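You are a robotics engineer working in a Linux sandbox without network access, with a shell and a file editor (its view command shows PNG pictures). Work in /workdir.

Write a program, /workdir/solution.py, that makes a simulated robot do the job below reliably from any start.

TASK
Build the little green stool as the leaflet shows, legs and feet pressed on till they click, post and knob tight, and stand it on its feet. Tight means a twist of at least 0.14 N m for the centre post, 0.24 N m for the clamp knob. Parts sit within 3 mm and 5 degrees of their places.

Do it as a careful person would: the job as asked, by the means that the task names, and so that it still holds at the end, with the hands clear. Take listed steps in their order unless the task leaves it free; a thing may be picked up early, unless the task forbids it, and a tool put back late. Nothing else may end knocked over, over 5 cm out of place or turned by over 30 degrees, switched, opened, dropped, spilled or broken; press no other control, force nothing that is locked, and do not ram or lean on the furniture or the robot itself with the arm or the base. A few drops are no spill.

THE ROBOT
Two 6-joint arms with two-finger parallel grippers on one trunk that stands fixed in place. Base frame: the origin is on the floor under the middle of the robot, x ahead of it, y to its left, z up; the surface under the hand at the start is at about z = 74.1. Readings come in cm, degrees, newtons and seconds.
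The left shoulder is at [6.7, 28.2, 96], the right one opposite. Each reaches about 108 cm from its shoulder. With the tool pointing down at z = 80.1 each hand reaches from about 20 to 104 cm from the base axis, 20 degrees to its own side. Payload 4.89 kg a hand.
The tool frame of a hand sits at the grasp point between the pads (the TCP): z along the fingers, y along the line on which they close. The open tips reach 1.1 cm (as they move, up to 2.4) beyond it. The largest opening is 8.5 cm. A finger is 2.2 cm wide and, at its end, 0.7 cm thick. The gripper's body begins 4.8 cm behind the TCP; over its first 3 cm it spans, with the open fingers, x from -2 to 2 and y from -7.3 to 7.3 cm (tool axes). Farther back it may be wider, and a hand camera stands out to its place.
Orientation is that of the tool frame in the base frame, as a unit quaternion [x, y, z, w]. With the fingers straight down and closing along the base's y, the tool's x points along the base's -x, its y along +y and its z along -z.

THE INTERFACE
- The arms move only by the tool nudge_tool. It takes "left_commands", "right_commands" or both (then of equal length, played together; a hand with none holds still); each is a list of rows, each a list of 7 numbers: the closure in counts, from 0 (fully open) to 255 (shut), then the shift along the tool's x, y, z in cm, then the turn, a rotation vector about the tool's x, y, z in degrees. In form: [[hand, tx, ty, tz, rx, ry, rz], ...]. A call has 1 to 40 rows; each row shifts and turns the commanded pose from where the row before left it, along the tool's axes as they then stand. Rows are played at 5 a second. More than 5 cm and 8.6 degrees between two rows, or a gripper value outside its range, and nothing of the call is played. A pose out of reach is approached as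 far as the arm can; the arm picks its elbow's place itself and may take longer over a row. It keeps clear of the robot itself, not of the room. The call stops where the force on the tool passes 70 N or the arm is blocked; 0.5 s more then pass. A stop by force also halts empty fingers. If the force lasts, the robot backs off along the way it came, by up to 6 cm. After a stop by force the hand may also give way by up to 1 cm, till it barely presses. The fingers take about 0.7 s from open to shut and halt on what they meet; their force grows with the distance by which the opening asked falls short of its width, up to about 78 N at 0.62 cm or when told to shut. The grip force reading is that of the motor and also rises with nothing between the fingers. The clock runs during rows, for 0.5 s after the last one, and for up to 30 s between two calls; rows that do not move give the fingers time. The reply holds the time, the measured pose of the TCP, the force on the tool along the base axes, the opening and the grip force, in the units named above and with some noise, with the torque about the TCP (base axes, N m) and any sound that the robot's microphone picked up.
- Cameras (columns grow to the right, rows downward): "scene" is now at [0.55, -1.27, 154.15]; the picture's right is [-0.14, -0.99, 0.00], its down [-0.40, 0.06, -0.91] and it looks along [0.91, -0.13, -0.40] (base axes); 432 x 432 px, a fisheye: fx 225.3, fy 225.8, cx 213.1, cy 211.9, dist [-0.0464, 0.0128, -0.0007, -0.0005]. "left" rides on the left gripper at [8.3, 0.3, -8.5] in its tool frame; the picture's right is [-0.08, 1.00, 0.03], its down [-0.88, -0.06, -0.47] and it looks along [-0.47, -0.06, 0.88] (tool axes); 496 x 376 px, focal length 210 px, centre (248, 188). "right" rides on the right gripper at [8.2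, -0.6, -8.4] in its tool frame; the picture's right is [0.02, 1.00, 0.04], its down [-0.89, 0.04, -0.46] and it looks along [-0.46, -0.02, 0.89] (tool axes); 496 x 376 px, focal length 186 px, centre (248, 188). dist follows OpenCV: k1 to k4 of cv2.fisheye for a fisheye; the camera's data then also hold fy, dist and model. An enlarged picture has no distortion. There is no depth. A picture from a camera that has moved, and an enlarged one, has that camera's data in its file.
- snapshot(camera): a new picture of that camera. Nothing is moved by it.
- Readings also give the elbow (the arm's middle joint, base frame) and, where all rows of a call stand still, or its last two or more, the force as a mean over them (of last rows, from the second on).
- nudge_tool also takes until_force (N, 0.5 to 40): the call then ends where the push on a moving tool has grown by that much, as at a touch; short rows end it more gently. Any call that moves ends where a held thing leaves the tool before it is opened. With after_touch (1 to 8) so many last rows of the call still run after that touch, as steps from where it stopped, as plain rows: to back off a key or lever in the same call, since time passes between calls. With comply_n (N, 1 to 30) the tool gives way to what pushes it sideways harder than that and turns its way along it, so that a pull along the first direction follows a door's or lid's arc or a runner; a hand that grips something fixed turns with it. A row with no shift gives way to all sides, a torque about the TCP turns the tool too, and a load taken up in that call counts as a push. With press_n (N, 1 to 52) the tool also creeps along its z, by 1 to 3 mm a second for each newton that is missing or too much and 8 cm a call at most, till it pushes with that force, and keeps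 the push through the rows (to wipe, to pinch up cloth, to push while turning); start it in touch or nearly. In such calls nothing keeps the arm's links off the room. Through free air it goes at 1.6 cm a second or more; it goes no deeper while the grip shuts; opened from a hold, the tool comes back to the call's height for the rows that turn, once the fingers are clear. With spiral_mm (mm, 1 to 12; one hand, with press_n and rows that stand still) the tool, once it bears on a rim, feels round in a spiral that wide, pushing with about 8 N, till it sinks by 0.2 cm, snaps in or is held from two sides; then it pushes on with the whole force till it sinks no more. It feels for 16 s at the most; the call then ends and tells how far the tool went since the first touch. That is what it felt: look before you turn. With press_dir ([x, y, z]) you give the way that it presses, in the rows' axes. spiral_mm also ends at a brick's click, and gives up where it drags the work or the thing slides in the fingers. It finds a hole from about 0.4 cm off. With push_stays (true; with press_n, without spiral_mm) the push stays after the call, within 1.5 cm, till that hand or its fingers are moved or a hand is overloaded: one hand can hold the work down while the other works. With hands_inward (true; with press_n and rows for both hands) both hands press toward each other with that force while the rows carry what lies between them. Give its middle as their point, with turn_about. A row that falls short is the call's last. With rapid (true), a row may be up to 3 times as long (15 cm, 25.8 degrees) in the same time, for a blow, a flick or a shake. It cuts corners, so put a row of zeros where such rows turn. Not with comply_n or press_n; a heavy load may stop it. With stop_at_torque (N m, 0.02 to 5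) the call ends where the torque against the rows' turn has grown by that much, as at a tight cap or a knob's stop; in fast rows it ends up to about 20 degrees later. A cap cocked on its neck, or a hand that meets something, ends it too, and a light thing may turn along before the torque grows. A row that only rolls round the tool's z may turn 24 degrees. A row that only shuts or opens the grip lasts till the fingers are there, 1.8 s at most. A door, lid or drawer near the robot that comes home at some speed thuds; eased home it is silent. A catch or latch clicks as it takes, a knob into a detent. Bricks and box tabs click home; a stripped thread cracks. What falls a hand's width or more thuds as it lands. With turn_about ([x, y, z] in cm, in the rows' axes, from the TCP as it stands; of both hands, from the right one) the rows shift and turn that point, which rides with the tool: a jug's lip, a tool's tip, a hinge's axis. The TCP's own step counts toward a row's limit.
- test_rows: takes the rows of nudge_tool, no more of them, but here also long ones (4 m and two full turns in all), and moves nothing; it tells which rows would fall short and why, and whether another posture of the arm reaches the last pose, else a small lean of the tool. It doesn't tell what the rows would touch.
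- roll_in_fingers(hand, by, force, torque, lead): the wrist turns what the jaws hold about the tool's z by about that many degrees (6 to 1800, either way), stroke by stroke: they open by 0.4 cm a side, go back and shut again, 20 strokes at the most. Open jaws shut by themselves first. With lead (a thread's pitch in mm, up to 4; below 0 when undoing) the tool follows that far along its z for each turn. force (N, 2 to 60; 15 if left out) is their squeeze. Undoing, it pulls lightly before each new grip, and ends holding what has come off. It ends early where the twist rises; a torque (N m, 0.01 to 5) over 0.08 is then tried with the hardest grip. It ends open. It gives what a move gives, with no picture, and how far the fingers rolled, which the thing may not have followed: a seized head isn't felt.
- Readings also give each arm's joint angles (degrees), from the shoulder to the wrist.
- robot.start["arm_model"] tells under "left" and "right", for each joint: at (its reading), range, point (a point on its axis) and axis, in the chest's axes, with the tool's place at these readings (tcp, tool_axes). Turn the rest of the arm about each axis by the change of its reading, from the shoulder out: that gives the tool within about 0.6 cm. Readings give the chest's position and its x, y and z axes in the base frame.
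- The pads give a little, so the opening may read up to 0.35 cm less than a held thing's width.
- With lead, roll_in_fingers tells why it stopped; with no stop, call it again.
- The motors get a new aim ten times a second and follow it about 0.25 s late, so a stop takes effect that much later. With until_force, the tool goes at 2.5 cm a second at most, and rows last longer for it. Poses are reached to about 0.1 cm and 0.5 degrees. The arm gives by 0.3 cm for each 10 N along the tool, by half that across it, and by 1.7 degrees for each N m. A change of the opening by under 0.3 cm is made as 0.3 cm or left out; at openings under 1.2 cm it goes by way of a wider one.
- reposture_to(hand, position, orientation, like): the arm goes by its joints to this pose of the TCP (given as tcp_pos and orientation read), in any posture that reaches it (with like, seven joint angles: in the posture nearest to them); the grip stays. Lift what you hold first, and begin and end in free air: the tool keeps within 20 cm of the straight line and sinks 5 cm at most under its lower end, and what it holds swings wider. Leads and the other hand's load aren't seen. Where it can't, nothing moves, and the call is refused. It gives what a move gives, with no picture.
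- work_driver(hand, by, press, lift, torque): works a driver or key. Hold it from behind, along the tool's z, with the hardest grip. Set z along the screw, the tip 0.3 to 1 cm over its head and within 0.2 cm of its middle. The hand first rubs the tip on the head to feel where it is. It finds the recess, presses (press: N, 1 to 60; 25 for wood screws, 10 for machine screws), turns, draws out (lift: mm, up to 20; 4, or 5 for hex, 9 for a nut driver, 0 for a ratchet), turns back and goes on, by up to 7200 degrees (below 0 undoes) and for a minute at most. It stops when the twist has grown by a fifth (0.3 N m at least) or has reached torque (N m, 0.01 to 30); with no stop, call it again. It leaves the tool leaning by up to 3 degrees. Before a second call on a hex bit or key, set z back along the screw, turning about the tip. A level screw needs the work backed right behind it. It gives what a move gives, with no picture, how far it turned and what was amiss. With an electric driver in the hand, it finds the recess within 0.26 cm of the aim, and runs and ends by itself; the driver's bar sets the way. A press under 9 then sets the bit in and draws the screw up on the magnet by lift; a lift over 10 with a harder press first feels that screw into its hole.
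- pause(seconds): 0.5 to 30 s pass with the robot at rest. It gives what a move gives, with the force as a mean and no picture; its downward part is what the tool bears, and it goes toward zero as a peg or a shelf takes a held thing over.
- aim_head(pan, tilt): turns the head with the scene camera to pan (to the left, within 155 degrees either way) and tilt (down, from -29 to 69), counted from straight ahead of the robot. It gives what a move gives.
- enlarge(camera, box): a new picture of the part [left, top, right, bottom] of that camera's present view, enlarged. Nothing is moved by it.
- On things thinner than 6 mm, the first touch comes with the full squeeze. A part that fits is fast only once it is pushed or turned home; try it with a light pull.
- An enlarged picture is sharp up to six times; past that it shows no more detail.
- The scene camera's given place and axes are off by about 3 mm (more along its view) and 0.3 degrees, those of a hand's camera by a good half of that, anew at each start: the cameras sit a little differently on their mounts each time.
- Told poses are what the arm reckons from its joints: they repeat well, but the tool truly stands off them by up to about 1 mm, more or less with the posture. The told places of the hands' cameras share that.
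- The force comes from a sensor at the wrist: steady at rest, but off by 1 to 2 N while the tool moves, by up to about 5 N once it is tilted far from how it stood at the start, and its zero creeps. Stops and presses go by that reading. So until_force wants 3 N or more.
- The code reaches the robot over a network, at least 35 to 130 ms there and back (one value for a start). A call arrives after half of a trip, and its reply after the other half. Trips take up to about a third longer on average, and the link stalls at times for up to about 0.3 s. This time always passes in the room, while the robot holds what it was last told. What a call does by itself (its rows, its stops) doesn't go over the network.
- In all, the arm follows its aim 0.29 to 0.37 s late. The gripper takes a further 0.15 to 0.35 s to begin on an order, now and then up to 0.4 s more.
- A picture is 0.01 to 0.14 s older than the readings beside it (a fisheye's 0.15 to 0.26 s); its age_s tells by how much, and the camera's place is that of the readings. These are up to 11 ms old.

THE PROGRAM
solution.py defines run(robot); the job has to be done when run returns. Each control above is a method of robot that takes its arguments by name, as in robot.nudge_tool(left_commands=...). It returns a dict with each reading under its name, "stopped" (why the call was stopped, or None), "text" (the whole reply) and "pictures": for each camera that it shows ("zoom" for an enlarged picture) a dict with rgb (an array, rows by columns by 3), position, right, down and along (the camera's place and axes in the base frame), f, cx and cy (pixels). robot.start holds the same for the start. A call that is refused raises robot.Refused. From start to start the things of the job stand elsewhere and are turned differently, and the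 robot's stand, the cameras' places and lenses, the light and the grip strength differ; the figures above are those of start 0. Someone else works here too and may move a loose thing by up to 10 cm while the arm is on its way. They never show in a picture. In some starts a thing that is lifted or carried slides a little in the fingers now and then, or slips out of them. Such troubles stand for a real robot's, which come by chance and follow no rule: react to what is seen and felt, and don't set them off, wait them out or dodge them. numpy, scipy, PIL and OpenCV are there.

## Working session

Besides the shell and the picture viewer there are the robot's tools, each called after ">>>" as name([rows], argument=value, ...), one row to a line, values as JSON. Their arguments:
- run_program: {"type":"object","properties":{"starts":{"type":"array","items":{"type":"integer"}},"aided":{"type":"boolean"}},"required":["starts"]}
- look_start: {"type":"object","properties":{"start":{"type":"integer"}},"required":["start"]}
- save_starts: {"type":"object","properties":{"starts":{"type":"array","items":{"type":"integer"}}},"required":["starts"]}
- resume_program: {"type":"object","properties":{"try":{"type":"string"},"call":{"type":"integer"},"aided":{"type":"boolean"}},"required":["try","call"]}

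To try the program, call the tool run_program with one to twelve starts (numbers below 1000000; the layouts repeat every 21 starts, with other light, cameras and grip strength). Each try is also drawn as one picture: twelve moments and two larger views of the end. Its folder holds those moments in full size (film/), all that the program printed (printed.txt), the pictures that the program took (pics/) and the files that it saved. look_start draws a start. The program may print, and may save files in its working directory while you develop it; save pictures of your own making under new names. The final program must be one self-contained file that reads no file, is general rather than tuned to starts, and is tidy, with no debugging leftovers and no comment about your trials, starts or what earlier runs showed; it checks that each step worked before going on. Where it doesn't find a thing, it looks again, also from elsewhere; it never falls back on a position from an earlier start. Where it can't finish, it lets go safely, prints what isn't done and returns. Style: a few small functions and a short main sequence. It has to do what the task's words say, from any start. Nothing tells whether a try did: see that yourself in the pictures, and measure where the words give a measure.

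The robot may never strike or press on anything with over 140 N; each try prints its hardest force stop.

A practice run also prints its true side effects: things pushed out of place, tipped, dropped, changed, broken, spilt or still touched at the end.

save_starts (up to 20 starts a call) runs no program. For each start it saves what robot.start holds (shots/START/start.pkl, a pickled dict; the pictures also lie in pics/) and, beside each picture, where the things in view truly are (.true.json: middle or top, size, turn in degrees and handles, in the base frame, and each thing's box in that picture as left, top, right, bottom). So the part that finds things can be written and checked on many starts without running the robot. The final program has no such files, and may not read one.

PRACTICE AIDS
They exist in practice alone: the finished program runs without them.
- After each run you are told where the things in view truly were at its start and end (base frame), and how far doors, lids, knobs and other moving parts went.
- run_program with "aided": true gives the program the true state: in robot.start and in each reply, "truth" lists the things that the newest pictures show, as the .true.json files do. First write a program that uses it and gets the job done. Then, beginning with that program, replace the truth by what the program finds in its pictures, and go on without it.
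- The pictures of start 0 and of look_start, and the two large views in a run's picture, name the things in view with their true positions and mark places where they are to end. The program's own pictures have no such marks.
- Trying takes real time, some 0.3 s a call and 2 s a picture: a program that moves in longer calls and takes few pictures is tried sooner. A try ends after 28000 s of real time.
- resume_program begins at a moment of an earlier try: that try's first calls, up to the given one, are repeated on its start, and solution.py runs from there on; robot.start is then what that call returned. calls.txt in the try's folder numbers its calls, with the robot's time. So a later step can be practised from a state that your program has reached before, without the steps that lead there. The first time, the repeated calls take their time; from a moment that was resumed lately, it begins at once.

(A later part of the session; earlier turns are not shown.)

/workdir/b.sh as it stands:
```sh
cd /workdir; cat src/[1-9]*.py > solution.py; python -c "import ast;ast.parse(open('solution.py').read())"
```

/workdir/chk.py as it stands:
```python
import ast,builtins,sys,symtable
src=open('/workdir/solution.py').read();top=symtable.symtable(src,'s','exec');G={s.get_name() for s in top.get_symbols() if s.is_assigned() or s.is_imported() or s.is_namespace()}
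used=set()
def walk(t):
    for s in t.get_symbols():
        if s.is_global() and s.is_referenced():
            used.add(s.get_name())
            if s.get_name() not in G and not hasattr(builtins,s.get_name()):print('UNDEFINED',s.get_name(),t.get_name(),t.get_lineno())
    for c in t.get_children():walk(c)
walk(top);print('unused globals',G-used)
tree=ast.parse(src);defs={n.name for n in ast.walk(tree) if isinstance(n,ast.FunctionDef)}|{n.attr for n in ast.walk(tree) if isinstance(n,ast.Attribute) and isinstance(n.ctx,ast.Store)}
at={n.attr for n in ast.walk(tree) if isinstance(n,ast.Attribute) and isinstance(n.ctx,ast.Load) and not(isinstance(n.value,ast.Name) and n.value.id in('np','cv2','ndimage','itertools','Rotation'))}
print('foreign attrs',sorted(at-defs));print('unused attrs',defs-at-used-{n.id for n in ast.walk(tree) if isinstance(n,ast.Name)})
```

```bash
cd /workdir && cat src/60_planning.py src/70_bench.py
```

```text
# ---------------------------------------------------------------- planning

TIPS = 2.26
# For a grip from above: the heights of the fingertips and of the grip's middle on the part.
GRIP = dict(seat=(2.45, 3.2), brace=(0.2, 0.8), post=(4.4, 6.0), leg=(9.8, 12.0), knob=(0.4, 1.2), foot=(0.35, 1.3))
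WIDTH = dict(seat=4.05, brace=3.9, post=2.55, leg=3.0, knob=3.35, foot=3.35)
SLACK = 1.8
SLANT = dict(seat=0, brace=25, post=10, leg=25, knob=10, foot=27)


def cheapest(options, surcharge, wanted):
    """Of options (cost, ...), the one whose cost and surcharge add up to the least."""
    best, least = None, np.inf
    for cost, *option in sorted(options, key=lambda option: option[0]):
        if cost >= least:
            break
        cost += surcharge(*option)
        if cost < least:
            best, least = option, cost
    if best is None:
        raise Failed(f'there is no way to {wanted}')
    return best


class Obstacles:
    """Things to keep clear of."""

    def __init__(self, parts):
        self.hulls = [np.unique(ConvexHull(body).equations.round(5), axis=0).T
                      for part in parts for body in part.solids()]

    def cost(self, balls):
        margin = min(((balls[:, :3] @ hull[:3] + hull[3]).max(1) - balls[:, 3]).min() for hull in self.hulls)
        return 5 * max(1 - margin, 0) ** 2 if margin > -0.8 else np.inf

    def arm_cost(self, arm, poses, width):
        """What it costs an arm to pass through these poses: nothing where it has room."""
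        if not all(arm.reaches(T, 0.3) for T in poses):
            return np.inf
        rolls = np.array([arm.posture(T)[0][3] for T in poses])
        if np.any(np.abs(np.diff(rolls)) > 120):
            return np.inf
        return np.abs(rolls).max() / 600 + self.cost(np.vstack([arm.balls(T, width) for T in poses]))


def straight_grasps(part):
    """Ways to take a part from straight above: cost, the grip's middle, how far the tips may go past it."""
    kind = part.kind
    if not part.upright:
        down = np.cross(part.axis, np.cross(part.axis, Z))
        shares = (0.3, 0.17, 0.4, 0.5, 0.7, 0.87) if kind in ('leg', 'post') else (0.6,)
        return [(3 * abs(share - 0.3) + 0.2 * (way > 0),
                 pose(part.point(share * LENGTH[kind] * Z), frame(down, way * part.axis)), WIDTH[kind] / 2 - 0.25)
                for share in shares for way in (-1, 1)]
    part, (tips, middle) = part if part.axis[2] > 0 else part.reversed(), GRIP[kind]
    spots = [(0, (0, 0), yaw) for yaw in range(0, 360, 180 if kind == 'brace' else 20) if kind != 'seat']
    spots += [(1, at[:2], yaw) for at in part.vacant('leg') for yaw in heading(at) + np.arange(-45, 315, 45)
              if kind == 'seat' or kind == 'brace' and abs(turn(Z, yaw)[:, 1] @ at) < 1]
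    found = [(cost, pose(part.point([*spot, middle]), part.pose[:3, :3] @ turn(Z, yaw) @ DOWN), middle - tips)
             for cost, spot, yaw in spots]
    stack = [fitting for fitting in part.fittings() if fitting.kind in ('post', 'brace', 'knob')]
    return found + (straight_grasps(stack[-1]) if stack and stack[-1].kind != 'brace' else [])


def grasps(part):
    """Ways to close on a part, straight, slanted, skewed or from one side: cost, the tool's pose, the opening."""
    found, straight, rod = [], straight_grasps(part), part.kind in ('leg', 'post') and not part.upright
    variants = [(0, 0), (0, 0.55), (0, -0.55)] + rod * [(0, 1.2), (0, -1.2), (22, 0), (-22, 0), (42, 0), (-42, 0)]
    for pitch, lean, (skew, aside) in itertools.product((0, 9, -9, 20, -20, 32, -32, 44, -44),
                                                        (0, 8, -8, 16, -16) if rod else (0,), variants):
        R = turn(Z, skew) @ turn(Y, pitch) @ turn(X, lean)
        width = WIDTH[part.kind] + SLACK + abs(skew) / 14
        dip = np.abs(R[2, :2]) @ (1.1, width / 2 + 0.7)
        found += [(cost + abs(pitch) / 15 + abs(lean) / 8 + abs(skew) / 7 + 2.5 * aside ** 2,
                   middle @ pose(axes=R) @ pose([0, aside, (depth - dip) / R[2, 2] - TIPS]), width)
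                  for cost, middle, depth in straight if depth - dip > (0.35 if rod else 0.15)]
    return found


def gripped(part, T):
    """The part in the tool's frame, once the pads have brought it to their middle."""
    held = part.carried(inverse(T))
    if part.kind in ('seat', 'brace'):
        return held
    along, axis = (1.5 * Z - held.pose[:3, 3]) @ held.axis, unit(held.axis * (1, 0, 1))
    return held.at(pose((held.pose[:3, 3] + along * held.axis) * (1, 0, 1) - along * axis, frame(axis, Y)))


def fitting_poses(held, place):
    """Poses of the tool that bring what it holds to a place on the seat."""
    return [place @ pose(axes=turn(Z, yaw)) @ inverse(held.pose)
            for yaw in range(0, 360, 180 if held.kind == 'brace' else 15)]


def can_fit(arm, held, places):
    spare = 1 + 0.85 * angle(held.axis, -Z) * (held.kind in ('post', 'knob'))
    centred = held.kind != 'brace' or np.hypot(*held.middle[:2]) < 2
    return centred and angle(held.axis, -Z) < SLANT[held.kind] and any(
        arm.reaches(moved(T, 5 * Z), spare) for place in places for T in fitting_poses(held, place))


def second_grasps(held):
    """Poses, in this tool's frame, in which the other hand can take the part over.

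    It takes a part held crosswise by its upper end, and a part held by its lower end crosswise.
    """
    slant, width, options = angle(held.axis, -Z), WIDTH[held.kind], []
    if 57 < slant < 125:
        tips, middle = GRIP[held.kind]
        options = [backed(pose(held.point(middle * Z), frame(-held.axis, Y) @ turn(Y, pitch)), end - middle + TIPS)
                   for pitch in (0, 18, -18) for end in np.linspace(tips, LENGTH[held.kind], 6)[:3]]
    elif slant > 150:
        options = [backed(pose(held.point(share * LENGTH[held.kind] * Z), frame(np.cross(held.axis, Y), held.axis)), 1.2)
                   for share in (0.5, 0.65)]
    own = hand_balls(np.eye(4), 2.0 if held.kind in ('leg', 'post') else width)

    def room(other):
        return (np.linalg.norm(own[:, None, :3] - other[:, :3], axis=2) - own[:, 3:] - other[:, 3]).min()

    return [T for T in options if room(hand_balls(T, width + SLACK)) > 0.25]


def choose_grasp(arms, parts, things, places):
    """One of the parts, and an arm, a pose and an opening to take it with, so that it is soon ready to be fitted."""
    obstacles = {part: Obstacles([thing for thing in things if thing is not part] + part.fittings()) for part in parts}

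    def surcharge(part, arm, T, width):
        cost = obstacles[part].arm_cost(arm, [moved(T, 0.9 * Z), backed(T, 4), backed(T, 7.5)], width)
        if cost == np.inf or not places:
            return cost
        closing = [hand_balls(moved(T, 0.9 * Z), opening) for opening in np.arange(WIDTH[part.kind], width, 0.5)]
        cost = max(cost, obstacles[part].cost(np.vstack(closing)))
        held = gripped(part, T)
        if can_fit(arm, held, places):
            return cost
        swung = held.carried(moved(T, Z)).point(np.outer((0, 0.5, 1), Z) * LENGTH[part.kind])
        cost += obstacles[part].cost(np.insert(swung, 3, 0.5, axis=1))
        seconds = second_grasps(held)
        if any(can_fit(arm.other, gripped(held, second), places) for second in seconds):
            return cost + 0.7 + 3 / len(seconds)
        return cost + 6 + angle(held.axis, -Z) / 6 * (part.kind in ('foot', 'knob'))

    present = {arm: arm.pose for arm in arms}
    options = [(cost + np.hypot(*(T[:2, 3] - arm.base[:2])) / 50 + min(np.abs(T - present[arm])[:3, :3].max(), 0.3),
                part, arm, T, width) for part in parts for cost, T, width in grasps(part) for arm in arms]
    return cheapest(options, surcharge, f'take a {parts[0].kind}')


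class Landing(Obstacles):
    """The bare part of the table, as a place to set things down on."""

    SPOTS = GRID[::3, ::3]

    def __init__(self, parts):
        super().__init__(parts)
        table = next(part for part in parts if part.kind == 'table')
        top = footprint(table.bodies())
        bare = top * (1 - footprint([body for part in parts if part is not table for body in part.solids()]))
        self.free, self.inland = (CELL * ndimage.distance_transform_edt(area)[::3, ::3] for area in (bare, top))
        self.height = table.middle[2]

    def distance(self, point):
        return np.linalg.norm(self.SPOTS - point[:2], axis=2)

    def put(self, part, spot, lift=0.0):
        rise = self.height + lift - np.vstack(part.solids())[:, 2].min()
        return part.carried(pose([*(spot - part.centre[:2]), rise]))

    def places(self, part, toll):
        """Good places for the part as it is turned, each with its cost; toll is a map of further costs."""
        shape = footprint(self.put(part, (0, 0)).solids(), -18, (109, 109))
        room = cv2.erode(self.free, np.uint8(shape[::3, ::3]))
        cost = toll + 6 * ramp(room, 6, 0) ** 2 + 0.1 * np.maximum(22 - self.inland, 0) + 1e3 * (room < 1.2)
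        return [(cost[i, j], self.put(part, self.SPOTS[i, j]))
                for i, j in np.argwhere((cost < 1e3) & (cost == ndimage.minimum_filter(cost, 3)))]


def choose_spot(arm, held, start, others):
    """The pose of the tool that sets its load down, as near to upright as can be, in good reach of both arms."""
    landing, options, (left, right) = Landing(others), [], arm.rig.arms
    up = held.axis * held.axis[2] - Z if 52 < angle(held.axis, -Z) < 142 else -held.axis * np.sign(held.axis[2])
    for yaw in range(0, 360, 10):
        axes = turn(Z, yaw) @ frame(up, X).T
        part = held.carried(pose(axes=axes))
        sockets = SOCKETS @ part.pose[:3, :2].T if held.kind == 'seat' else [0]
        toll = sum(weight * np.maximum(landing.distance(shoulder) - 84, 0)
                   for weight, shoulder in [(0.25, left.base)] + [(0.4, right.base - socket) for socket in sockets])
        toll += landing.distance(held.carried(start).centre) / 50 + angle(axes[:, 0], start[:3, 0]) / 150
        options += [(cost, there.pose @ inverse(held.pose)) for cost, there in landing.places(part, toll)]
    return cheapest(options, lambda T: landing.arm_cost(arm, [moved(T, Z), moved(T, 5 * Z)], WIDTH[held.kind] + SLACK),
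                    f'set the {held.kind} down')[0]


def choose_meeting(giver, second, seat, others):
    """The giver's pose for a hand-over beside the seat, with both hands leaning inward alike."""
    landing, leaflet = Landing(others), Obstacles([part for part in others if part.kind == 'leaflet'])
    own = frame(Z + second[:3, 2], Z - second[:3, 2])
    middle = pose(axes=frame(-Z, -giver.side * Y) @ own.T) @ pose(-second[:3, 3] / 2)
    away = landing.distance(seat.middle)
    cost = (3 * ramp(away, 23, 12) + 3 * ramp(landing.inland, 22, 6) + 0.5 * ramp(landing.free, 5, 0)
            + (away + landing.distance(giver.pose[:3, 3]) + np.abs(landing.SPOTS[..., 1])) / 80)
    options = [(cost[i, j], moved(middle, [*landing.SPOTS[i, j], landing.height])) for i, j in np.argwhere(cost < 5)]

    def surcharge(T):
        return sum(leaflet.arm_cost(arm, [moved(grasp, 9 * Z), backed(moved(grasp, 26 * Z), 9)], 5)
                   for arm, grasp in ((giver, T), (giver.other, giver.other.unwound(T @ second))))

    return cheapest(options[::5], surcharge, 'bring the hands together')[0]


def choose_quarter_turn(arms, stool, others):
    """An arm, and the poses in which it takes the stool by a leg and turns it onto its side, or from there upright."""
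    landing, options, up, first = Landing(others), [], stool.pose[2, :3], stool.axis[2] > 0.5
    toll = landing.distance(stool.centre) / 15

    def tool_poses(grip, tumble, yaw, end, lift):
        steps = [landing.put(stool.at(pose(axes=turn(Z, f * yaw) @ stool.pose[:3, :3] @ turn(tumble[0], f * tumble[1]))),
                             ((1 - f) * stool.centre + f * end.centre)[:2], lift) for f in np.linspace(0, 1, 13)]
        return [step.pose @ grip for step in [stool, *steps, end]]

    def surcharge(arm, grip, *course):
        poses = tool_poses(grip, *course)
        cost = landing.arm_cost(arm, [backed(poses[0], 5), *poses, backed(poses[-1], 5)], 5)
        corners = np.vstack(stool.at(inverse(grip)).solids())[::5]
        return cost if cost == np.inf else cost + landing.cost(
            np.insert(np.vstack([placed(T, corners) for T in poses[1:-1]]), 3, 0.8, axis=1))

    for side, yaw in itertools.product((Y, -Y) if first else [np.round(up * (1, 1, 0))], range(-150, 151, 30)):
        new_up = side - 0.096 * Z if first else -Z
        tumble, along = (np.cross(new_up, up), angle(new_up, up)), -unit(side + (0.577 if first else -0.577) * Z)
        grips = [backed(pose(np.array([*socket, 5.9 if first else 6.5]) * stool.scale, frame(along, Z)), 1.1)
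                 for socket in SOCKETS if socket @ side[:2] > 0]
        ends = landing.places(stool.at(pose(axes=turn(Z, yaw) @ stool.pose[:3, :3] @ turn(*tumble))), toll)
        options += [(cost + abs(yaw) / 100 + lift / 2 + np.linalg.norm(end.centre - arm.base) / 50,
                     arm, grip, tumble, yaw, end, lift)
                    for (cost, end), arm, grip, lift in itertools.product(ends, arms, grips, (2, 5)) if cost < 9]
    arm, *plan = cheapest(options, surcharge, 'turn the stool over')
    return arm, tool_poses(*plan)


# ---------------------------------------------------------------- the bench

VANTAGES = (82, 24, 108), (70, 34, 112), (88, 17, 112)
ROUGH = (2, 2, 1, 0, 0, 5)


class Bench:
    """What is known of the table and the things on it, and the looks that keep it up to date."""

    def __init__(self, rig):
        rig.call('aim_head', pan=0, tilt=42)
        self.rig, self.arms, self.vantages = rig, rig.arms, itertools.cycle(VANTAGES)
        self.scene, self.eyes = Camera(rig, 'scene'), {arm: Camera(rig, arm.name, arm) for arm in rig.arms}
        self.centre, self.table = np.array([82.0, -7.0, 75.0]), 74.1
        self.seat, self.fixed, self.loose, self.snags = Part('seat', pose(self.centre), 1.0), [], [], []
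        self.calibrated, self.tight = False, set()

    @property
    def others(self):
        return self.fixed + self.loose

    @property
    def things(self):
        return self.others + [self.seat] * all(load.kind != 'seat' for load in self.loads)

    @property
    def loads(self):
        return [arm.held.carried(arm.pose) for arm in self.arms if arm.held]

    def headroom(self, arm, goal):
        """The height at which a hand and its load pass over all that is on the way."""
        way, top, hang = arm.way(goal), self.table + (4 if self.fixed else 17), 0
        course = np.array([T[:2, 3] for T in way])
        for body in (body for part in self.things if part.kind != 'leaflet' for body in part.solids()):
            if np.linalg.norm(body[:, None, :2] - course, axis=2).min() < 22:
                top = max(top, body[:, 2].max())
        for T in way:
            lows = [hand_balls(T, arm.width) @ (0, 0, 1, -1)]
            lows += [body[:, 2] for body in arm.held.carried(T).solids()] if arm.held else []
            hang = max(hang, T[2, 3] - np.concatenate(lows).min())
        return top + hang + 2

    def travel(self, goals):
        goals = {arm: goal for arm, goal in goals.items() if np.abs(arm.pose - goal).max() > 0.2}
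        if goals:
            self.rig.travel(goals, max(self.headroom(arm, goal) for arm, goal in goals.items()))

    def go(self, arm, goal):
        """Takes one hand to a pose, with the other out of its way."""
        if apart(arm.pose, goal) < 3 and np.abs(arm.pose - goal)[:3, :3].max() < 0.25:
            return arm.move(goal)
        self.travel({arm.other: arm.other.rest})
        self.travel({arm: goal})

    def park(self):
        self.travel({arm: arm.rest for arm in self.arms})

    def overview(self, vantage):
        """Views of the whole table, from the head and from both hands."""
        (x, y, z), middle = vantage, self.centre[1]
        lookouts = {arm: arm.drawn_in(pose([x, middle + y * arm.side, z], frame(0.45 * arm.side * Y - Z, arm.side * Y)))
                    for arm in self.arms}
        self.travel({arm: lookouts[arm] if arm.held else arm.rest for arm in self.arms})
        views = [self.scene.look(self.loads, [80, middle + 27 * arm.side, self.table], 33) for arm in self.arms]
        for arm in self.arms:
            arm.width = arm.width if arm.held else OPEN
        self.travel(lookouts)
        return views + [eye.look(self.loads) for eye in self.eyes.values()]

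    def circle(self, point):
        """Views of a point from all round."""
        views = []
        for arm, yaws in zip(self.arms, ((70, -70), (-110, 0, 110))):
            for yaw in yaws:
                self.go(arm, arm.drawn_in(pose(point, turn(Z, yaw)) @ pose([-6, 0, 20 if yaw else 26], DOWN)))
                views.append(self.eyes[arm].look())
        return views

    def feel_table(self):
        """The table's height, from a touch on one of the seat's sockets."""
        obstacles = Obstacles(self.others)
        poses = [pose(self.seat.point([*socket, 3.6]) + TIPS * Z, turn(Z, yaw) @ DOWN)
                 for socket in SOCKETS for yaw in range(0, 360, 30)]
        arm, T = cheapest([(np.linalg.norm(T[:3, 3] - arm.base) / 20, arm, T) for T in poses for arm in self.arms],
                          lambda arm, T: obstacles.arm_cost(arm, [T, backed(T, 3)], 3), 'touch the seat')
        arm.width = 3.0
        self.go(arm, backed(T, 2.5))
        if not arm.feel(backed(T, -1.2), 5, 0.2):
            raise Failed('the seat was not felt where it was seen')
        height = self.table + arm.pose[2, 3] - T[2, 3] - 0.1
        arm.move(backed(T, 4))
        return height

    def calibrate(self):
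        """Finds the seat, and by it the parts' size, the table's height and the cameras' errors."""
        views = self.overview(next(self.vantages))
        guesses = Survey(views, self.table, 1.0).guesses('seat')
        if not guesses:
            raise Failed('the seat is not to be seen')
        seat = fit(guesses[0][1], views, ROUGH, 1.5, calibrate=True)
        views += self.circle(seat.middle)
        seat = fit(seat, views, ROUGH, calibrate=True)
        if seat.quality < 0.5:
            raise Failed('the views of the seat do not agree')
        self.seat, self.centre, self.table = seat, self.centre if self.fixed else seat.middle, seat.pose[2, 3]
        self.survey(VANTAGES[0])
        self.table = seat.pose[2, 3] = self.feel_table()
        self.seat = fit(seat, views, ON_TABLE, 0.6, calibrate=True)
        self.survey(VANTAGES[0])
        self.calibrated = True

    def survey(self, vantage=None):
        """Finds everything on the table anew."""
        search = Survey(self.overview(vantage or next(self.vantages)), self.table, self.seat.scale)
        self.seat = search.find_seat(self.seat)
        if not self.calibrated:
            with search.without([self.seat]):
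                self.fixed = search.surroundings(self.centre)
        self.loose = search.find_loose(self.seat, self.fixed, [load.kind for load in self.loads])

    def find(self, kind):
        """The loose parts of a kind; they are looked for from several places if none is known."""
        for _ in VANTAGES:
            parts = [part for part in self.things if part.kind == kind]
            if parts:
                return parts
            self.survey()
        raise Failed(f'no {kind} is to be seen')

    def close_up(self, camera, part):
        """An enlarged view of a part, in which the other things of its colour are hidden."""
        radius = 2.3 + np.linalg.norm(np.vstack(part.bodies()) - part.centre, axis=1).max()
        others = self.others if part.kind == 'seat' else self.things + self.seat.fittings()
        alike = [other for other in others if other is not part and TINT.get(other.kind) is TINT[part.kind]]
        return camera.look(alike, part.centre, radius)

    def inspect(self, arm, part, grasp):
        """Two close looks at a part, on the way to taking it."""
        views, aside = [], backed(grasp, 14) @ pose(6 * Y * np.sign((arm.base - grasp[:3, 3]) @ grasp[:3, 1]))
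        aside = arm.drawn_in(moved(aside, max(self.headroom(arm, aside) - aside[2, 3], 0) * Z))
        for T in (aside, backed(grasp, 7.5)):
            self.go(arm, T)
            views.append(self.close_up(self.eyes[arm], part))
        seen = refined(part, views, 1.3)
        if fit(seen, views[1:], np.full(6, 0.02), 0.2).quality < 0.3:
            raise Failed(f'the {part.kind} is no longer where it was seen')
        self.seat, *self.loose = (seen if known is part else known for known in [self.seat] + self.loose)
        return seen

    def review_load(self, arm, helpers=()):
        """Looks at how the load lies in the fingers."""
        load = arm.held.carried(arm.pose)
        views = [self.close_up(camera, load) for camera in (self.eyes[arm], self.scene, *helpers)]
        tilt = 0.3 if load.kind in ('foot', 'knob') else 1
        doubt = np.array((0.2, 0.2, 0.2, 2, 2, 2) if load.kind == 'brace' else (0.02, 0.12, 0.15, tilt, 0.1, 0))
        near, far = fit(load, views, doubt, 0.8), fit(load, views, 7 * doubt, 2.2)
        seen = far if far.quality > near.quality + 0.06 else near
        if seen.quality > 0.32:
            arm.held = seen.carried(inverse(arm.pose))

    def seat_views(self, arm):
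        return [self.eyes[arm].look(self.loads), self.scene.look(self.loads, self.seat.centre, 18)]

    def review_seat(self, arm):
        """Looks at where the seat is now, past a hand and its load."""
        seat = refined(self.seat, self.seat_views(arm), 1.5)
        if seat.quality < 0.3:
            raise Failed('the seat is no longer where it was seen')
        self.seat = seat
```

```bash
cd /workdir && cat src/80_steps.py src/90_debug.py
```

```text
# ---------------------------------------------------------------- handling

def close_on(arm, part):
    """Shuts the fingers, lightly on a rubber foot, and checks that they have the part. Returns it as it is held."""
    held, width = gripped(part, arm.pose), WIDTH[part.kind] * part.scale
    opening = arm.grip(width - 0.55 if part.kind == 'foot' else 0)
    if arm.empty or not 0.55 * width < opening < width + 0.27:
        raise Failed(f'the {arm.name} hand missed the {part.kind}')
    return held


def reach_round(bench, arm, part, T):
    """Brings the open fingers down round a part, nudging it to their middle if they stop short.

    What still stops them is noted as a snag.
    """
    arm.move(backed(T, 5.5 if part.upright and LENGTH[part.kind] > 5 else 3.7))
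    if arm.feel(T, 5, 0.4) and 0.6 < apart(arm.pose, T) < 2.6:
        arm.rise(0.2)
        for width in (WIDTH[part.kind] + 0.3, arm.width):
            arm.grip(width)
        arm.feel(T, 9)
    if apart(arm.pose, T) > 0.8:
        tips = [(0, side * (arm.width / 2 + 0.35), tip_reach(arm.width)) for side in (-1, 1)]
        bench.snags += [Part('snag', pose(tip), 1.0) for tip in placed(arm.pose, tips)]
        raise Failed(f'the fingers met something beside the {part.kind}')


def pick(bench, kind, places=()):
    """Lifts a part of this kind off the table, and returns the arm that holds it."""
    part, arm, T, width = choose_grasp(bench.arms, bench.find(kind), bench.things + bench.snags, places)
    arm.width = max(width, 6.5)
    part = bench.inspect(arm, part, T)
    part, arm, T, width = choose_grasp(bench.arms, [part], bench.things + bench.snags, places)
    arm.width = width
    bench.go(arm, backed(T, 7.5))
    reach_round(bench, arm, part, T)
    arm.held = close_on(arm, part)
    bench.loose, bench.snags = [other for other in bench.loose if other is not part], []
    arm.move(arm.drawn_in(moved(arm.pose, 4 * Z)), step=1.2)
    return arm


def lower(arm, T):
    """Lowers the load till the table bears it, lets go and draws back. Returns it as it then lies."""
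    arm.feel(moved(T, -0.8 * Z), 4 + 3 * (arm.held.kind == 'seat'), 0.2)
    part = arm.held.carried(arm.pose)
    arm.release()
    arm.move(backed(arm.pose, 5))
    return part


def set_down(bench, arm):
    T = choose_spot(arm, arm.held, arm.pose, bench.things)
    bench.go(arm, moved(T, 2.5 * Z))
    part = lower(arm, T)
    if part.kind == 'seat':
        bench.seat = settled(part, bench.table)
    else:
        bench.loose.append(part)


def bring_near(bench):
    """Moves the seat nearer, if it is too far to be worked on from above and there is a better spot."""
    def remoteness(seat):
        return max(np.hypot(*(seat.point(at) - bench.rig.right.base)[:2]) for at in seat.vacant('foot'))

    def gain():
        with contextlib.suppress(Failed):
            seat, arm, T, _ = choose_grasp(bench.arms, [bench.seat], bench.things, ())
            goal = choose_spot(arm, gripped(seat, T), T, bench.others)
            return remoteness(seat) - remoteness(seat.carried(goal @ inverse(T)))
        return 0

    if remoteness(bench.seat) > 86 and gain() > 2.5:
        set_down(bench, pick(bench, 'seat'))


def hand_over(bench, giver, places):
    """Passes the load to the other hand, which takes it from another side."""
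    taker = giver.other

    def second_grasp():
        options = [(0.1 * rank + 3 * (not can_fit(taker, gripped(giver.held, T), places)), T)
                   for rank, T in enumerate(second_grasps(giver.held))]
        return cheapest(options, lambda T: 0, f'hand the {giver.held.kind} over')[0]

    T = choose_meeting(giver, second_grasp(), bench.seat, bench.others)
    bench.go(giver, moved(T, (bench.headroom(giver, T) - T[2, 3]) * Z))
    taker.width = WIDTH[giver.held.kind] + SLACK
    bench.rig.travel({taker: backed(taker.unwound(giver.pose @ second_grasp()), 9)})
    bench.review_load(giver, [bench.eyes[taker]])
    T = taker.unwound(giver.pose @ second_grasp())
    taker.move(backed(T, 5.5))
    if taker.feel(T, 8, 0.5):
        raise Failed('the hands did not meet as planned')
    taker.held = close_on(taker, giver.held.carried(giver.pose))
    giver.release()
    giver.move(backed(giver.pose, 6))
    return taker


def fetch(bench, kind):
    """Gets a part of this kind into a hand, held so that it can be fitted."""
    places = [bench.seat.place(at) for at in bench.seat.vacant(kind)]
    arm = next((arm for arm in bench.arms if arm.held), None) or pick(bench, kind, places)
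    for _ in range(5):
        bench.review_load(arm)
        if can_fit(arm, arm.held, places):
            return arm
        if second_grasps(arm.held):
            arm = hand_over(bench, arm, places)
        else:
            set_down(bench, arm)
            arm = pick(bench, kind, places)
    raise Failed(f'no good hold on the {kind} was found')


# ---------------------------------------------------------------- fitting

# How far above its place a part first meets what it goes onto, and the twist that makes it tight (N m).
LEAD = dict(post=1.25, leg=3.2, brace=6.25, knob=1.0, foot=1.45)
TIGHT = dict(post=0.14, knob=0.24)
STROKE = 320


def line_up(bench, arm, at):
    """Holds the load just over its place, after a look at both. Returns the tool's pose with the load home."""
    kind, obstacles = arm.held.kind, Obstacles(bench.things)
    hover = (LEAD[kind] + 1.5) * Z

    def in_view(T):
        across = T[:2, 0]
        return abs(across @ unit(T[:2, 3])) + across @ (T[:3, 3] - bench.seat.middle)[:2] / 20

    def wound_up(T):
        return abs(arm.posture(T)[0][3] - arm.side * STROKE / 2) / 30

    def surcharge(T):
        return obstacles.arm_cost(arm, [moved(T, Z), moved(T, hover)], WIDTH[kind] + SLACK)

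    def best(cost):
        options = [(cost(T), T) for T in fitting_poses(arm.held, bench.seat.place(at))]
        return cheapest(options, surcharge, f'fit the {kind}')[0]

    bench.go(arm, moved(best(in_view), hover))
    bench.review_load(arm)
    if kind in TIGHT:
        bench.go(arm, moved(best(wound_up), hover))
    bench.review_seat(arm)
    home = best(lambda T: angle(T[:3, 0], arm.pose[:3, 0]))
    arm.move(moved(home, (LEAD[kind] + 0.7) * Z))
    arm.tare()
    return home


def enter(arm, home):
    """Lowers the load, feels round for the way in if it stops on a rim, and tells whether it went in."""
    rim = home[2, 3] + LEAD[arm.held.kind] - min(1.2, 0.4 * LEAD[arm.held.kind])
    arm.feel(moved(home, -0.3 * Z), 5, 0.25)
    if arm.pose[2, 3] > rim:
        arm.press(12, spiral_mm=6)
    return arm.pose[2, 3] < rim


def holds_fast(bench, arm):
    """Lifts the load a little, and tells whether the seat comes along."""
    arm.ease()
    low = arm.pose
    arm.move(moved(low, 1.2 * Z), step=0.5)
    seen = fit(bench.seat.carried(pose(0.5 * Z)), bench.seat_views(arm), (0.5, 0.5, 1, 2, 2, 5), 1.3)
    arm.move(low, step=0.5)
    return seen.quality < 0.25 or (seen.pose @ inverse(bench.seat.pose) @ low - low)[2, 3] > 0.45


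def stroke(arm, held, force):
    """Turns a part clockwise as far as the wrist goes, and tells whether its twist stopped that."""
    count = int(np.clip((arm.side * arm.posture(arm.pose)[0][3] + STROKE / 2) / 8, 1, 40))
    return arm.press(force, [arm.row(spin=-8 * held.axis)] * count, turn_about=held.middle.tolist(),
                     stop_at_torque=0.8 * TIGHT[held.kind])


def screw_on(bench, arm, home):
    """Sets the load on its stud and turns it once round. Tells whether the thread has caught."""
    if arm.held.kind == 'knob':
        arm.feel(home, 4, 0.2)
    elif not enter(arm, home):
        return False
    stroke(arm, arm.held, 10)
    return holds_fast(bench, arm)


def comes_tight(arm, kind):
    """Twists on by degrees, pushing ever harder, and tells whether the twist gets well past the one asked."""
    twist = 0.0
    for force in np.linspace(10, 24, 18):
        if twist < 1.8 * TIGHT[kind]:
            arm.press(force, [arm.row(), arm.row(spin=1.3 * Z)] + [arm.row()] * 3)
            twist = max(twist, arm.strain[1])
    return twist > 1.25 * TIGHT[kind]


def tighten(bench, kind):
    """Screws a part down, stroke by stroke, till it is tight. The push keeps the seat from turning along."""
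    part = Part(kind, bench.seat.place(STEPS[kind][0]), bench.seat.scale)
    T = pose(part.point(GRIP[kind][0] * Z) + (TIPS + 0.2) * Z, DOWN)
    arm = min(bench.arms, key=lambda arm: apart(arm.pose, T) + 100 * (not arm.reaches(T, 1)))
    arm.width = WIDTH[kind] + SLACK
    T = arm.rolls(T, arm.side * STROKE / 2)[-1]
    bench.go(arm, backed(T, 5))
    if arm.feel(T, 5, 0.5):
        raise Failed(f'the fingers did not get round the {kind}')
    for _ in range(12):
        arm.tare()
        tight = stroke(arm, close_on(arm, part), 16) and comes_tight(arm, kind)
        arm.ease()
        arm.release()
        if tight:
            bench.tight.add(kind)
            return arm.move(backed(arm.pose, 5))
        arm.move(*arm.rolls(pose(T[:3, 3], frame(-Z, arm.pose[:3, 0])), arm.side * STROKE / 2))
    raise Failed(f'the {kind} does not come tight')


def push_top(arm, part):
    """Pushes on a part's top with the shut fingertips, and a little harder if it does not click."""
    clicks = arm.rig.clicks
    edge = [-np.clip(8 * arm.pose[2, 0], -1, 1), 0, tip_reach(0)]
    top = moved(arm.pose, part.point(LENGTH[part.kind] * Z) - placed(arm.pose, edge))
    arm.move(moved(top, 1.5 * Z))
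    arm.grip()
    if arm.feel(moved(top, -0.5 * Z)):
        arm.press(52)
        if arm.rig.clicks == clicks:
            arm.rise(-0.45)
        arm.ease()
    arm.move(moved(top, 1.5 * Z))


def press_on(bench, arm, home):
    """Presses the load on till it clicks: a leg in the fingers, a foot or a stubborn leg by its top."""
    clicks, part = arm.rig.clicks, arm.held.carried(home)
    if not enter(arm, home):
        return False
    for force in (30, 52):
        if part.kind == 'leg' and arm.rig.clicks == clicks:
            arm.press(force)
    if arm.rig.clicks == clicks:
        arm.ease()
        arm.release()
        push_top(arm, part)
    if arm.rig.clicks > clicks:
        return True
    arm.grip(WIDTH[part.kind] + SLACK)
    arm.feel(home)
    arm.held = close_on(arm, part)
    return holds_fast(bench, arm)


def lay_on(_, arm, home):
    """Lowers the brace over the legs, and tells whether it is down on the post."""
    return enter(arm, home) and arm.pose[2, 3] < home[2, 3] + 0.7


FASTEN = dict(post=screw_on, leg=press_on, brace=lay_on, knob=screw_on, foot=press_on)


def mount(bench, kind):
    """Fetches one part and fits it, at the vacant place that the other arm would reach worst."""
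    if not bench.loads:
        bring_near(bench)
    arm = fetch(bench, kind)
    at = max((at for at in bench.seat.vacant(kind) if can_fit(arm, arm.held, [bench.seat.place(at)])),
             key=lambda at: np.linalg.norm(bench.seat.point(at) - arm.other.base))
    for _ in range(3):
        done = FASTEN[kind](bench, arm, line_up(bench, arm, at))
        bench.seat.fitted += ((kind, at),) * bool(done)
        arm.ease()
        if done and arm.held:
            arm.release()
        arm.move(moved(arm.pose, (4 if done else 1.5) * Z))
        if done:
            return
    if kind in ('foot', 'knob'):  # Their two ends look alike: one that won't go on is upside down.
        arm.held = arm.held.reversed()
    raise Failed(f'the {kind} did not go on')


def quarter_turn(bench):
    """Takes the stool by a leg and turns it a quarter of the way over."""
    arm, poses = choose_quarter_turn(bench.arms, bench.seat, bench.others)
    arm.width, held = WIDTH['leg'] + SLACK, bench.seat.carried(inverse(poses[0]))
    bench.go(arm, backed(poses[0], 5))
    bench.review_seat(arm)
    if arm.feel(bench.seat.pose @ inverse(held.pose), 6, 0.5) or abs(arm.grip() - WIDTH['leg']) > 0.5:
        raise Failed(f"the {arm.name} hand missed the stool's leg")
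    arm.held = held
    arm.move(*poses[1:-1], step=1.0)
    bench.seat = settled(lower(arm, poses[-1]), bench.table)
    bench.survey(VANTAGES[0])


# ---------------------------------------------------------------- the job

def free_hands(bench, keep_parts=False):
    """Opens the empty hands and draws them back, and sets down what the others hold."""
    for arm in bench.arms:
        if not arm.held and arm.pose[2, 3] < bench.table + 32:
            arm.release()
            arm.move(arm.drawn_in(backed(arm.pose, 6)))
    for arm in bench.arms:
        if arm.held and (arm.held.kind == 'seat' or not keep_parts):
            set_down(bench, arm)


def remaining(bench):
    """What is still to be done, in the leaflet's order: a name, a step and its arguments."""
    steps = [] if bench.calibrated else [('find the parts', Bench.calibrate)]
    for kind in STEPS:
        steps += [(f'fit a {kind}', mount, kind)] * len(bench.seat.vacant(kind))
        if kind in TIGHT and kind not in bench.tight:
            steps.append((f'tighten the {kind}', tighten, kind))
    return steps + ([] if bench.seat.axis[2] < -0.9 else [('stand the stool on its feet', quarter_turn)])


def run(robot):
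    bench, mishaps = Bench(Rig(robot)), 0
    while remaining(bench) and mishaps < 9:
        try:
            if mishaps:
                free_hands(bench, keep_parts=mishaps != 4)
                if bench.calibrated:
                    bench.survey()
            for _, step, *arguments in remaining(bench)[:1]:
                step(bench, *arguments)
            mishaps = 0
        except Failed as mishap:
            print(f'Mishap: {mishap}.')
            mishaps += 1
    for step in (free_hands, Bench.park):
        with contextlib.suppress(Failed):
            step(bench)
    undone = ', '.join(name for name, *_ in remaining(bench))
    print(f'Not done: {undone}.' if undone else 'The stool is built and stands on its feet.')

import time as _time
_LOG = open('log.txt', 'w')
np.set_printoptions(precision=2, suppress=True, linewidth=220)
def log(*a): print(*a, file=_LOG, flush=True)
_call = Rig.call
_T0 = _time.time()
def _logged(s, name, **k):
    s.n = getattr(s, 'n', 0) + 1
    r = _call(s, name, **k)
    extra = [l for l in r['text'].split('\n') if l and not l.startswith(('t:', 'left_', 'right_', 'left joints', 'right joints', 'chest', 'head pan'))]
    if name in ('snapshot', 'enlarge'):
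        log('  #%d' % s.n, name, k['camera'])
    else:
        hs = [h for h in ('left', 'right') if h + '_commands' in k or k.get('hand') == h]
        log('  #%d' % s.n, 't%.0f' % r.get('t', 0), {a: b for a, b in k.items() if 'commands' not in a and a != 'press_dir'} or '',
            *[f"{h[0].upper()}{len(k.get(h+'_commands',[]))} {r[h+'_tcp_pos']} F{r[h+'_contact_force']} Mz{r[h+'_moment'][2]} op{r[h+'_opening']}/{r[h+'_gripper_force']:.0f} q7={r[h+'_joint angles'][6]:.0f}" for h in hs],
            *[e[:160].split('; the commanded')[0] for e in extra])
    return r
Rig.call = _logged
_NAMES={'leg':'stool leg','post':'centre post','knob':'clamp knob','foot':'rubber foot','brace':'cross brace','seat':'stool seat'}
_TH={}
_l2=Rig.call
def _keep(s,name,**k):
    r=_l2(s,name,**k)
    if name in('snapshot','enlarge'):
        th=r.get('truth') or [];th=th['things'] if isinstance(th,dict) else th
        _TH.setdefault('l',[]).extend(th)
    else:_TH['l']=[]
    return r
Rig.call=_keep
def _err(p):
    m=p.middle+p.axis*.95*p.scale*(p.kind=='post');ts=[t for t in _TH.get('l',[]) if t['name']==_NAMES.get(p.kind)]
    s=f'{p.kind} {p.middle} ax{p.axis} q{p.quality:.2f}'
    if ts:
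        t=min(ts,key=lambda t:np.linalg.norm(m-t['centre']));s+=f" ERR{m-t['centre']} tilt{angle(p.axis,Z):.0f}/{t['tilt']}"
        if p.kind in('seat','brace'):s+=f" yaw{(heading(p.pose[:3,0])-t['yaw']+90)%180-90:.1f}"
    return s
def _wrap(owner,name,after=None):
    f=owner[name] if isinstance(owner,dict) else getattr(owner,name)
    def w(*a,**k):
        if not after:log('==',name,*[x for x in a if isinstance(x,str)],'real %.0f'%(_time.time()-_T0))
        r=f(*a,**k)
        if after:after(r,*a)
        return r
    if isinstance(owner,dict):owner[name]=w
    else:setattr(owner,name,w)
_G=globals();_LF=[None]
for _n in 'mount pick set_down hand_over line_up quarter_turn free_hands tighten push_top'.split():_wrap(_G,_n)
def _draw(r,p,views,*a):_LF[0]=(r,views)
_wrap(_G,'fit',_draw)
def _save(b,tag,parts,views):
    ims=[]
    for v in views:
        im=np.clip(v.rgb[:,:,::-1]*1.2,0,255).astype('u1').copy()
        cv2.drawContours(im,cv2.findContours((v.clear<.5).astype('u1'),cv2.RETR_LIST,1)[0],-1,(255,255,0),1)
        for p in parts:
            for u in v.project(v.outline(p.bodies(),v.clear)[0]):cv2.circle(im,tuple(np.int32(u*8+4)),6,(255,0,255),-1,shift=3)
        ims.append(cv2.resize(im,(im.shape[1]*376//im.shape[0],376)))
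    cv2.imwrite(f'v{b.rig.n:04d}_{tag}.jpg',np.hstack(ims))
def _rl(r,b,arm,*a):
    log('LOAD',_err(_LF[0][0]),'held',arm.held.pose[:3,3],arm.held.axis);_save(b,'load',[_LF[0][0]],_LF[0][1])
_wrap(Bench,'review_load',_rl)
def _rs(r,b,*a):log('SEAT',_err(b.seat));_save(b,'seat',[b.seat],_LF[0][1])
_wrap(Bench,'review_seat',_rs)
def _in(r,b,*a):log('SEEN',_err(r),'q2 %.2f'%_LF[0][0].quality);_save(b,'seen',[r],_LF[0][1])
_wrap(Bench,'inspect',_in)
def _sv(r,b,*a):
    log('SURVEY table %.2f scale %.3f'%(b.table,b.seat.scale),*['\n     '+_err(p) for p in [b.seat]+b.loose]);_save(b,'survey',b.fixed,_LF[0][1])
_wrap(Bench,'survey',_sv)
_wrap(_G,'choose_grasp',lambda r,*a:log('GRASP',r[1].name,r[0].kind,r[2][:3,3],r[2][:3,2],'w%.1f'%r[3],'held',gripped(r[0],r[2]).pose[:3,3]))
_wrap(_G,'line_up',lambda r,*a:log('HOME',r[:3,3]))
_print=print
def print(*a,**k):
    _print(*a,**k)
    if not k:log('PRINT',*a)
_wrap(_G,'holds_fast',lambda r,b,*a:(log('FAST',r,_err(_LF[0][0])),_save(b,'fast',[_LF[0][0]],_LF[0][1])))
import pickle as _pk,base64 as _b64
_rem=remaining
def _pp(p):return (p.kind,p.pose,p.scale,p.fitted)
def remaining(b):
    if not b.loads:_pk.dump(dict(seat=_pp(b.seat),fixed=list(map(_pp,b.fixed)),loose=list(map(_pp,b.loose)),tight=b.tight,table=b.table,centre=b.centre,calibrated=b.calibrated,err=[c.error for c in(b.scene,*b.eyes.values())],w=[a.width for a in b.arms]),open('state%04d.pkl'%b.rig.n,'wb'))
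    return _rem(b)
_RESUME=None
def _init(r,b,*a):
    if _RESUME:
        d=_pk.loads(_b64.b64decode(_RESUME))
        for c,e in zip((b.scene,*b.eyes.values()),d.pop('err')):c.error=e
        for arm,w in zip(b.arms,d.pop('w')):arm.width=w
        vars(b).update(d);b.seat=Part(*b.seat);b.fixed=[Part(*p) for p in b.fixed];b.loose=[Part(*p) for p in b.loose]
_wrap(Bench,'__init__',_init)
```

```bash
cd /workdir && sh b.sh && python chk.py; cat r.sh c.sh; ls runs | tail -12; cat x_tight.py | head -30
```

```text
unused globals {'run'}
foreign attrs ['Refused', 'SPOTS', 'T', 'add', 'any', 'append', 'argmax', 'as_matrix', 'as_rotvec', 'astype', 'b64decode', 'contextmanager', 'copy', 'count', 'dump', 'equations', 'extend', 'fromkeys', 'get', 'inv', 'items', 'join', 'max', 'mean', 'min', 'norm', 'pop', 'reshape', 'round', 'setdefault', 'shape', 'solve', 'split', 'splitlines', 'start', 'startswith', 'sum', 'suppress', 'time', 'tolist', 'update', 'upper', 'values']
unused attrs {'run'}
# usage: sh r.sh runs/NNN_startS call [extra.py]
cd /workdir; sh b.sh; echo "_RESUME='$(base64 -w0 $1/state$(printf %04d $2).pkl)'" >> solution.py; [ -n "$3" ] && cat $3 >> solution.py; true
sed -e "s/'turn_about': \[[^]]*\],\? \?//" -e 's/  */ /g' -e 's/(right hand)//;s/(left hand)//' -e 's/the force on the tool changed by as much as was asked/touch/' -e 's/the torque grew by the amount asked/torque/' -e "s/'//g" | grep -v 'enlarge\|snapshot' | cut -c1-${1:-200}
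019_start1
019_start14
019_start5
020_start14
020_start27
020_start28
020_start30
020_start39
020_start40
020_start45
020_start5
021_start30

def _yaws(arm,kind):
    r=arm.rig.call('snapshot',camera=arm.name);th=r['truth'];th=th['things'] if isinstance(th,dict) else th
    g=lambda k:[t['yaw'] for t in th if t['name']==_NAMES[k]]
    return g(kind),g('seat')
def comes_tight(arm,kind):
    _print('after stroke',_yaws(arm,kind),arm.reading('joint angles')[6])
    def go(d,n,f=25,every=4):
        out=[]
        for i in range(n):
            arm.press(f,[arm.row(),arm.row(spin=d*Z)]+[arm.row()]*3)
            out.append('%.0f:%.2f'%(arm.reading('joint angles')[6],arm.strain[1])+('CRACK' if 'crack' in arm.rig.state['text'] else '')+(str(_yaws(arm,kind)) if i%every==every-1 else ''))
        _print(d,*out)
    go(-4,12);go(2,40);go(2,12,48)
    raise SystemExit
```

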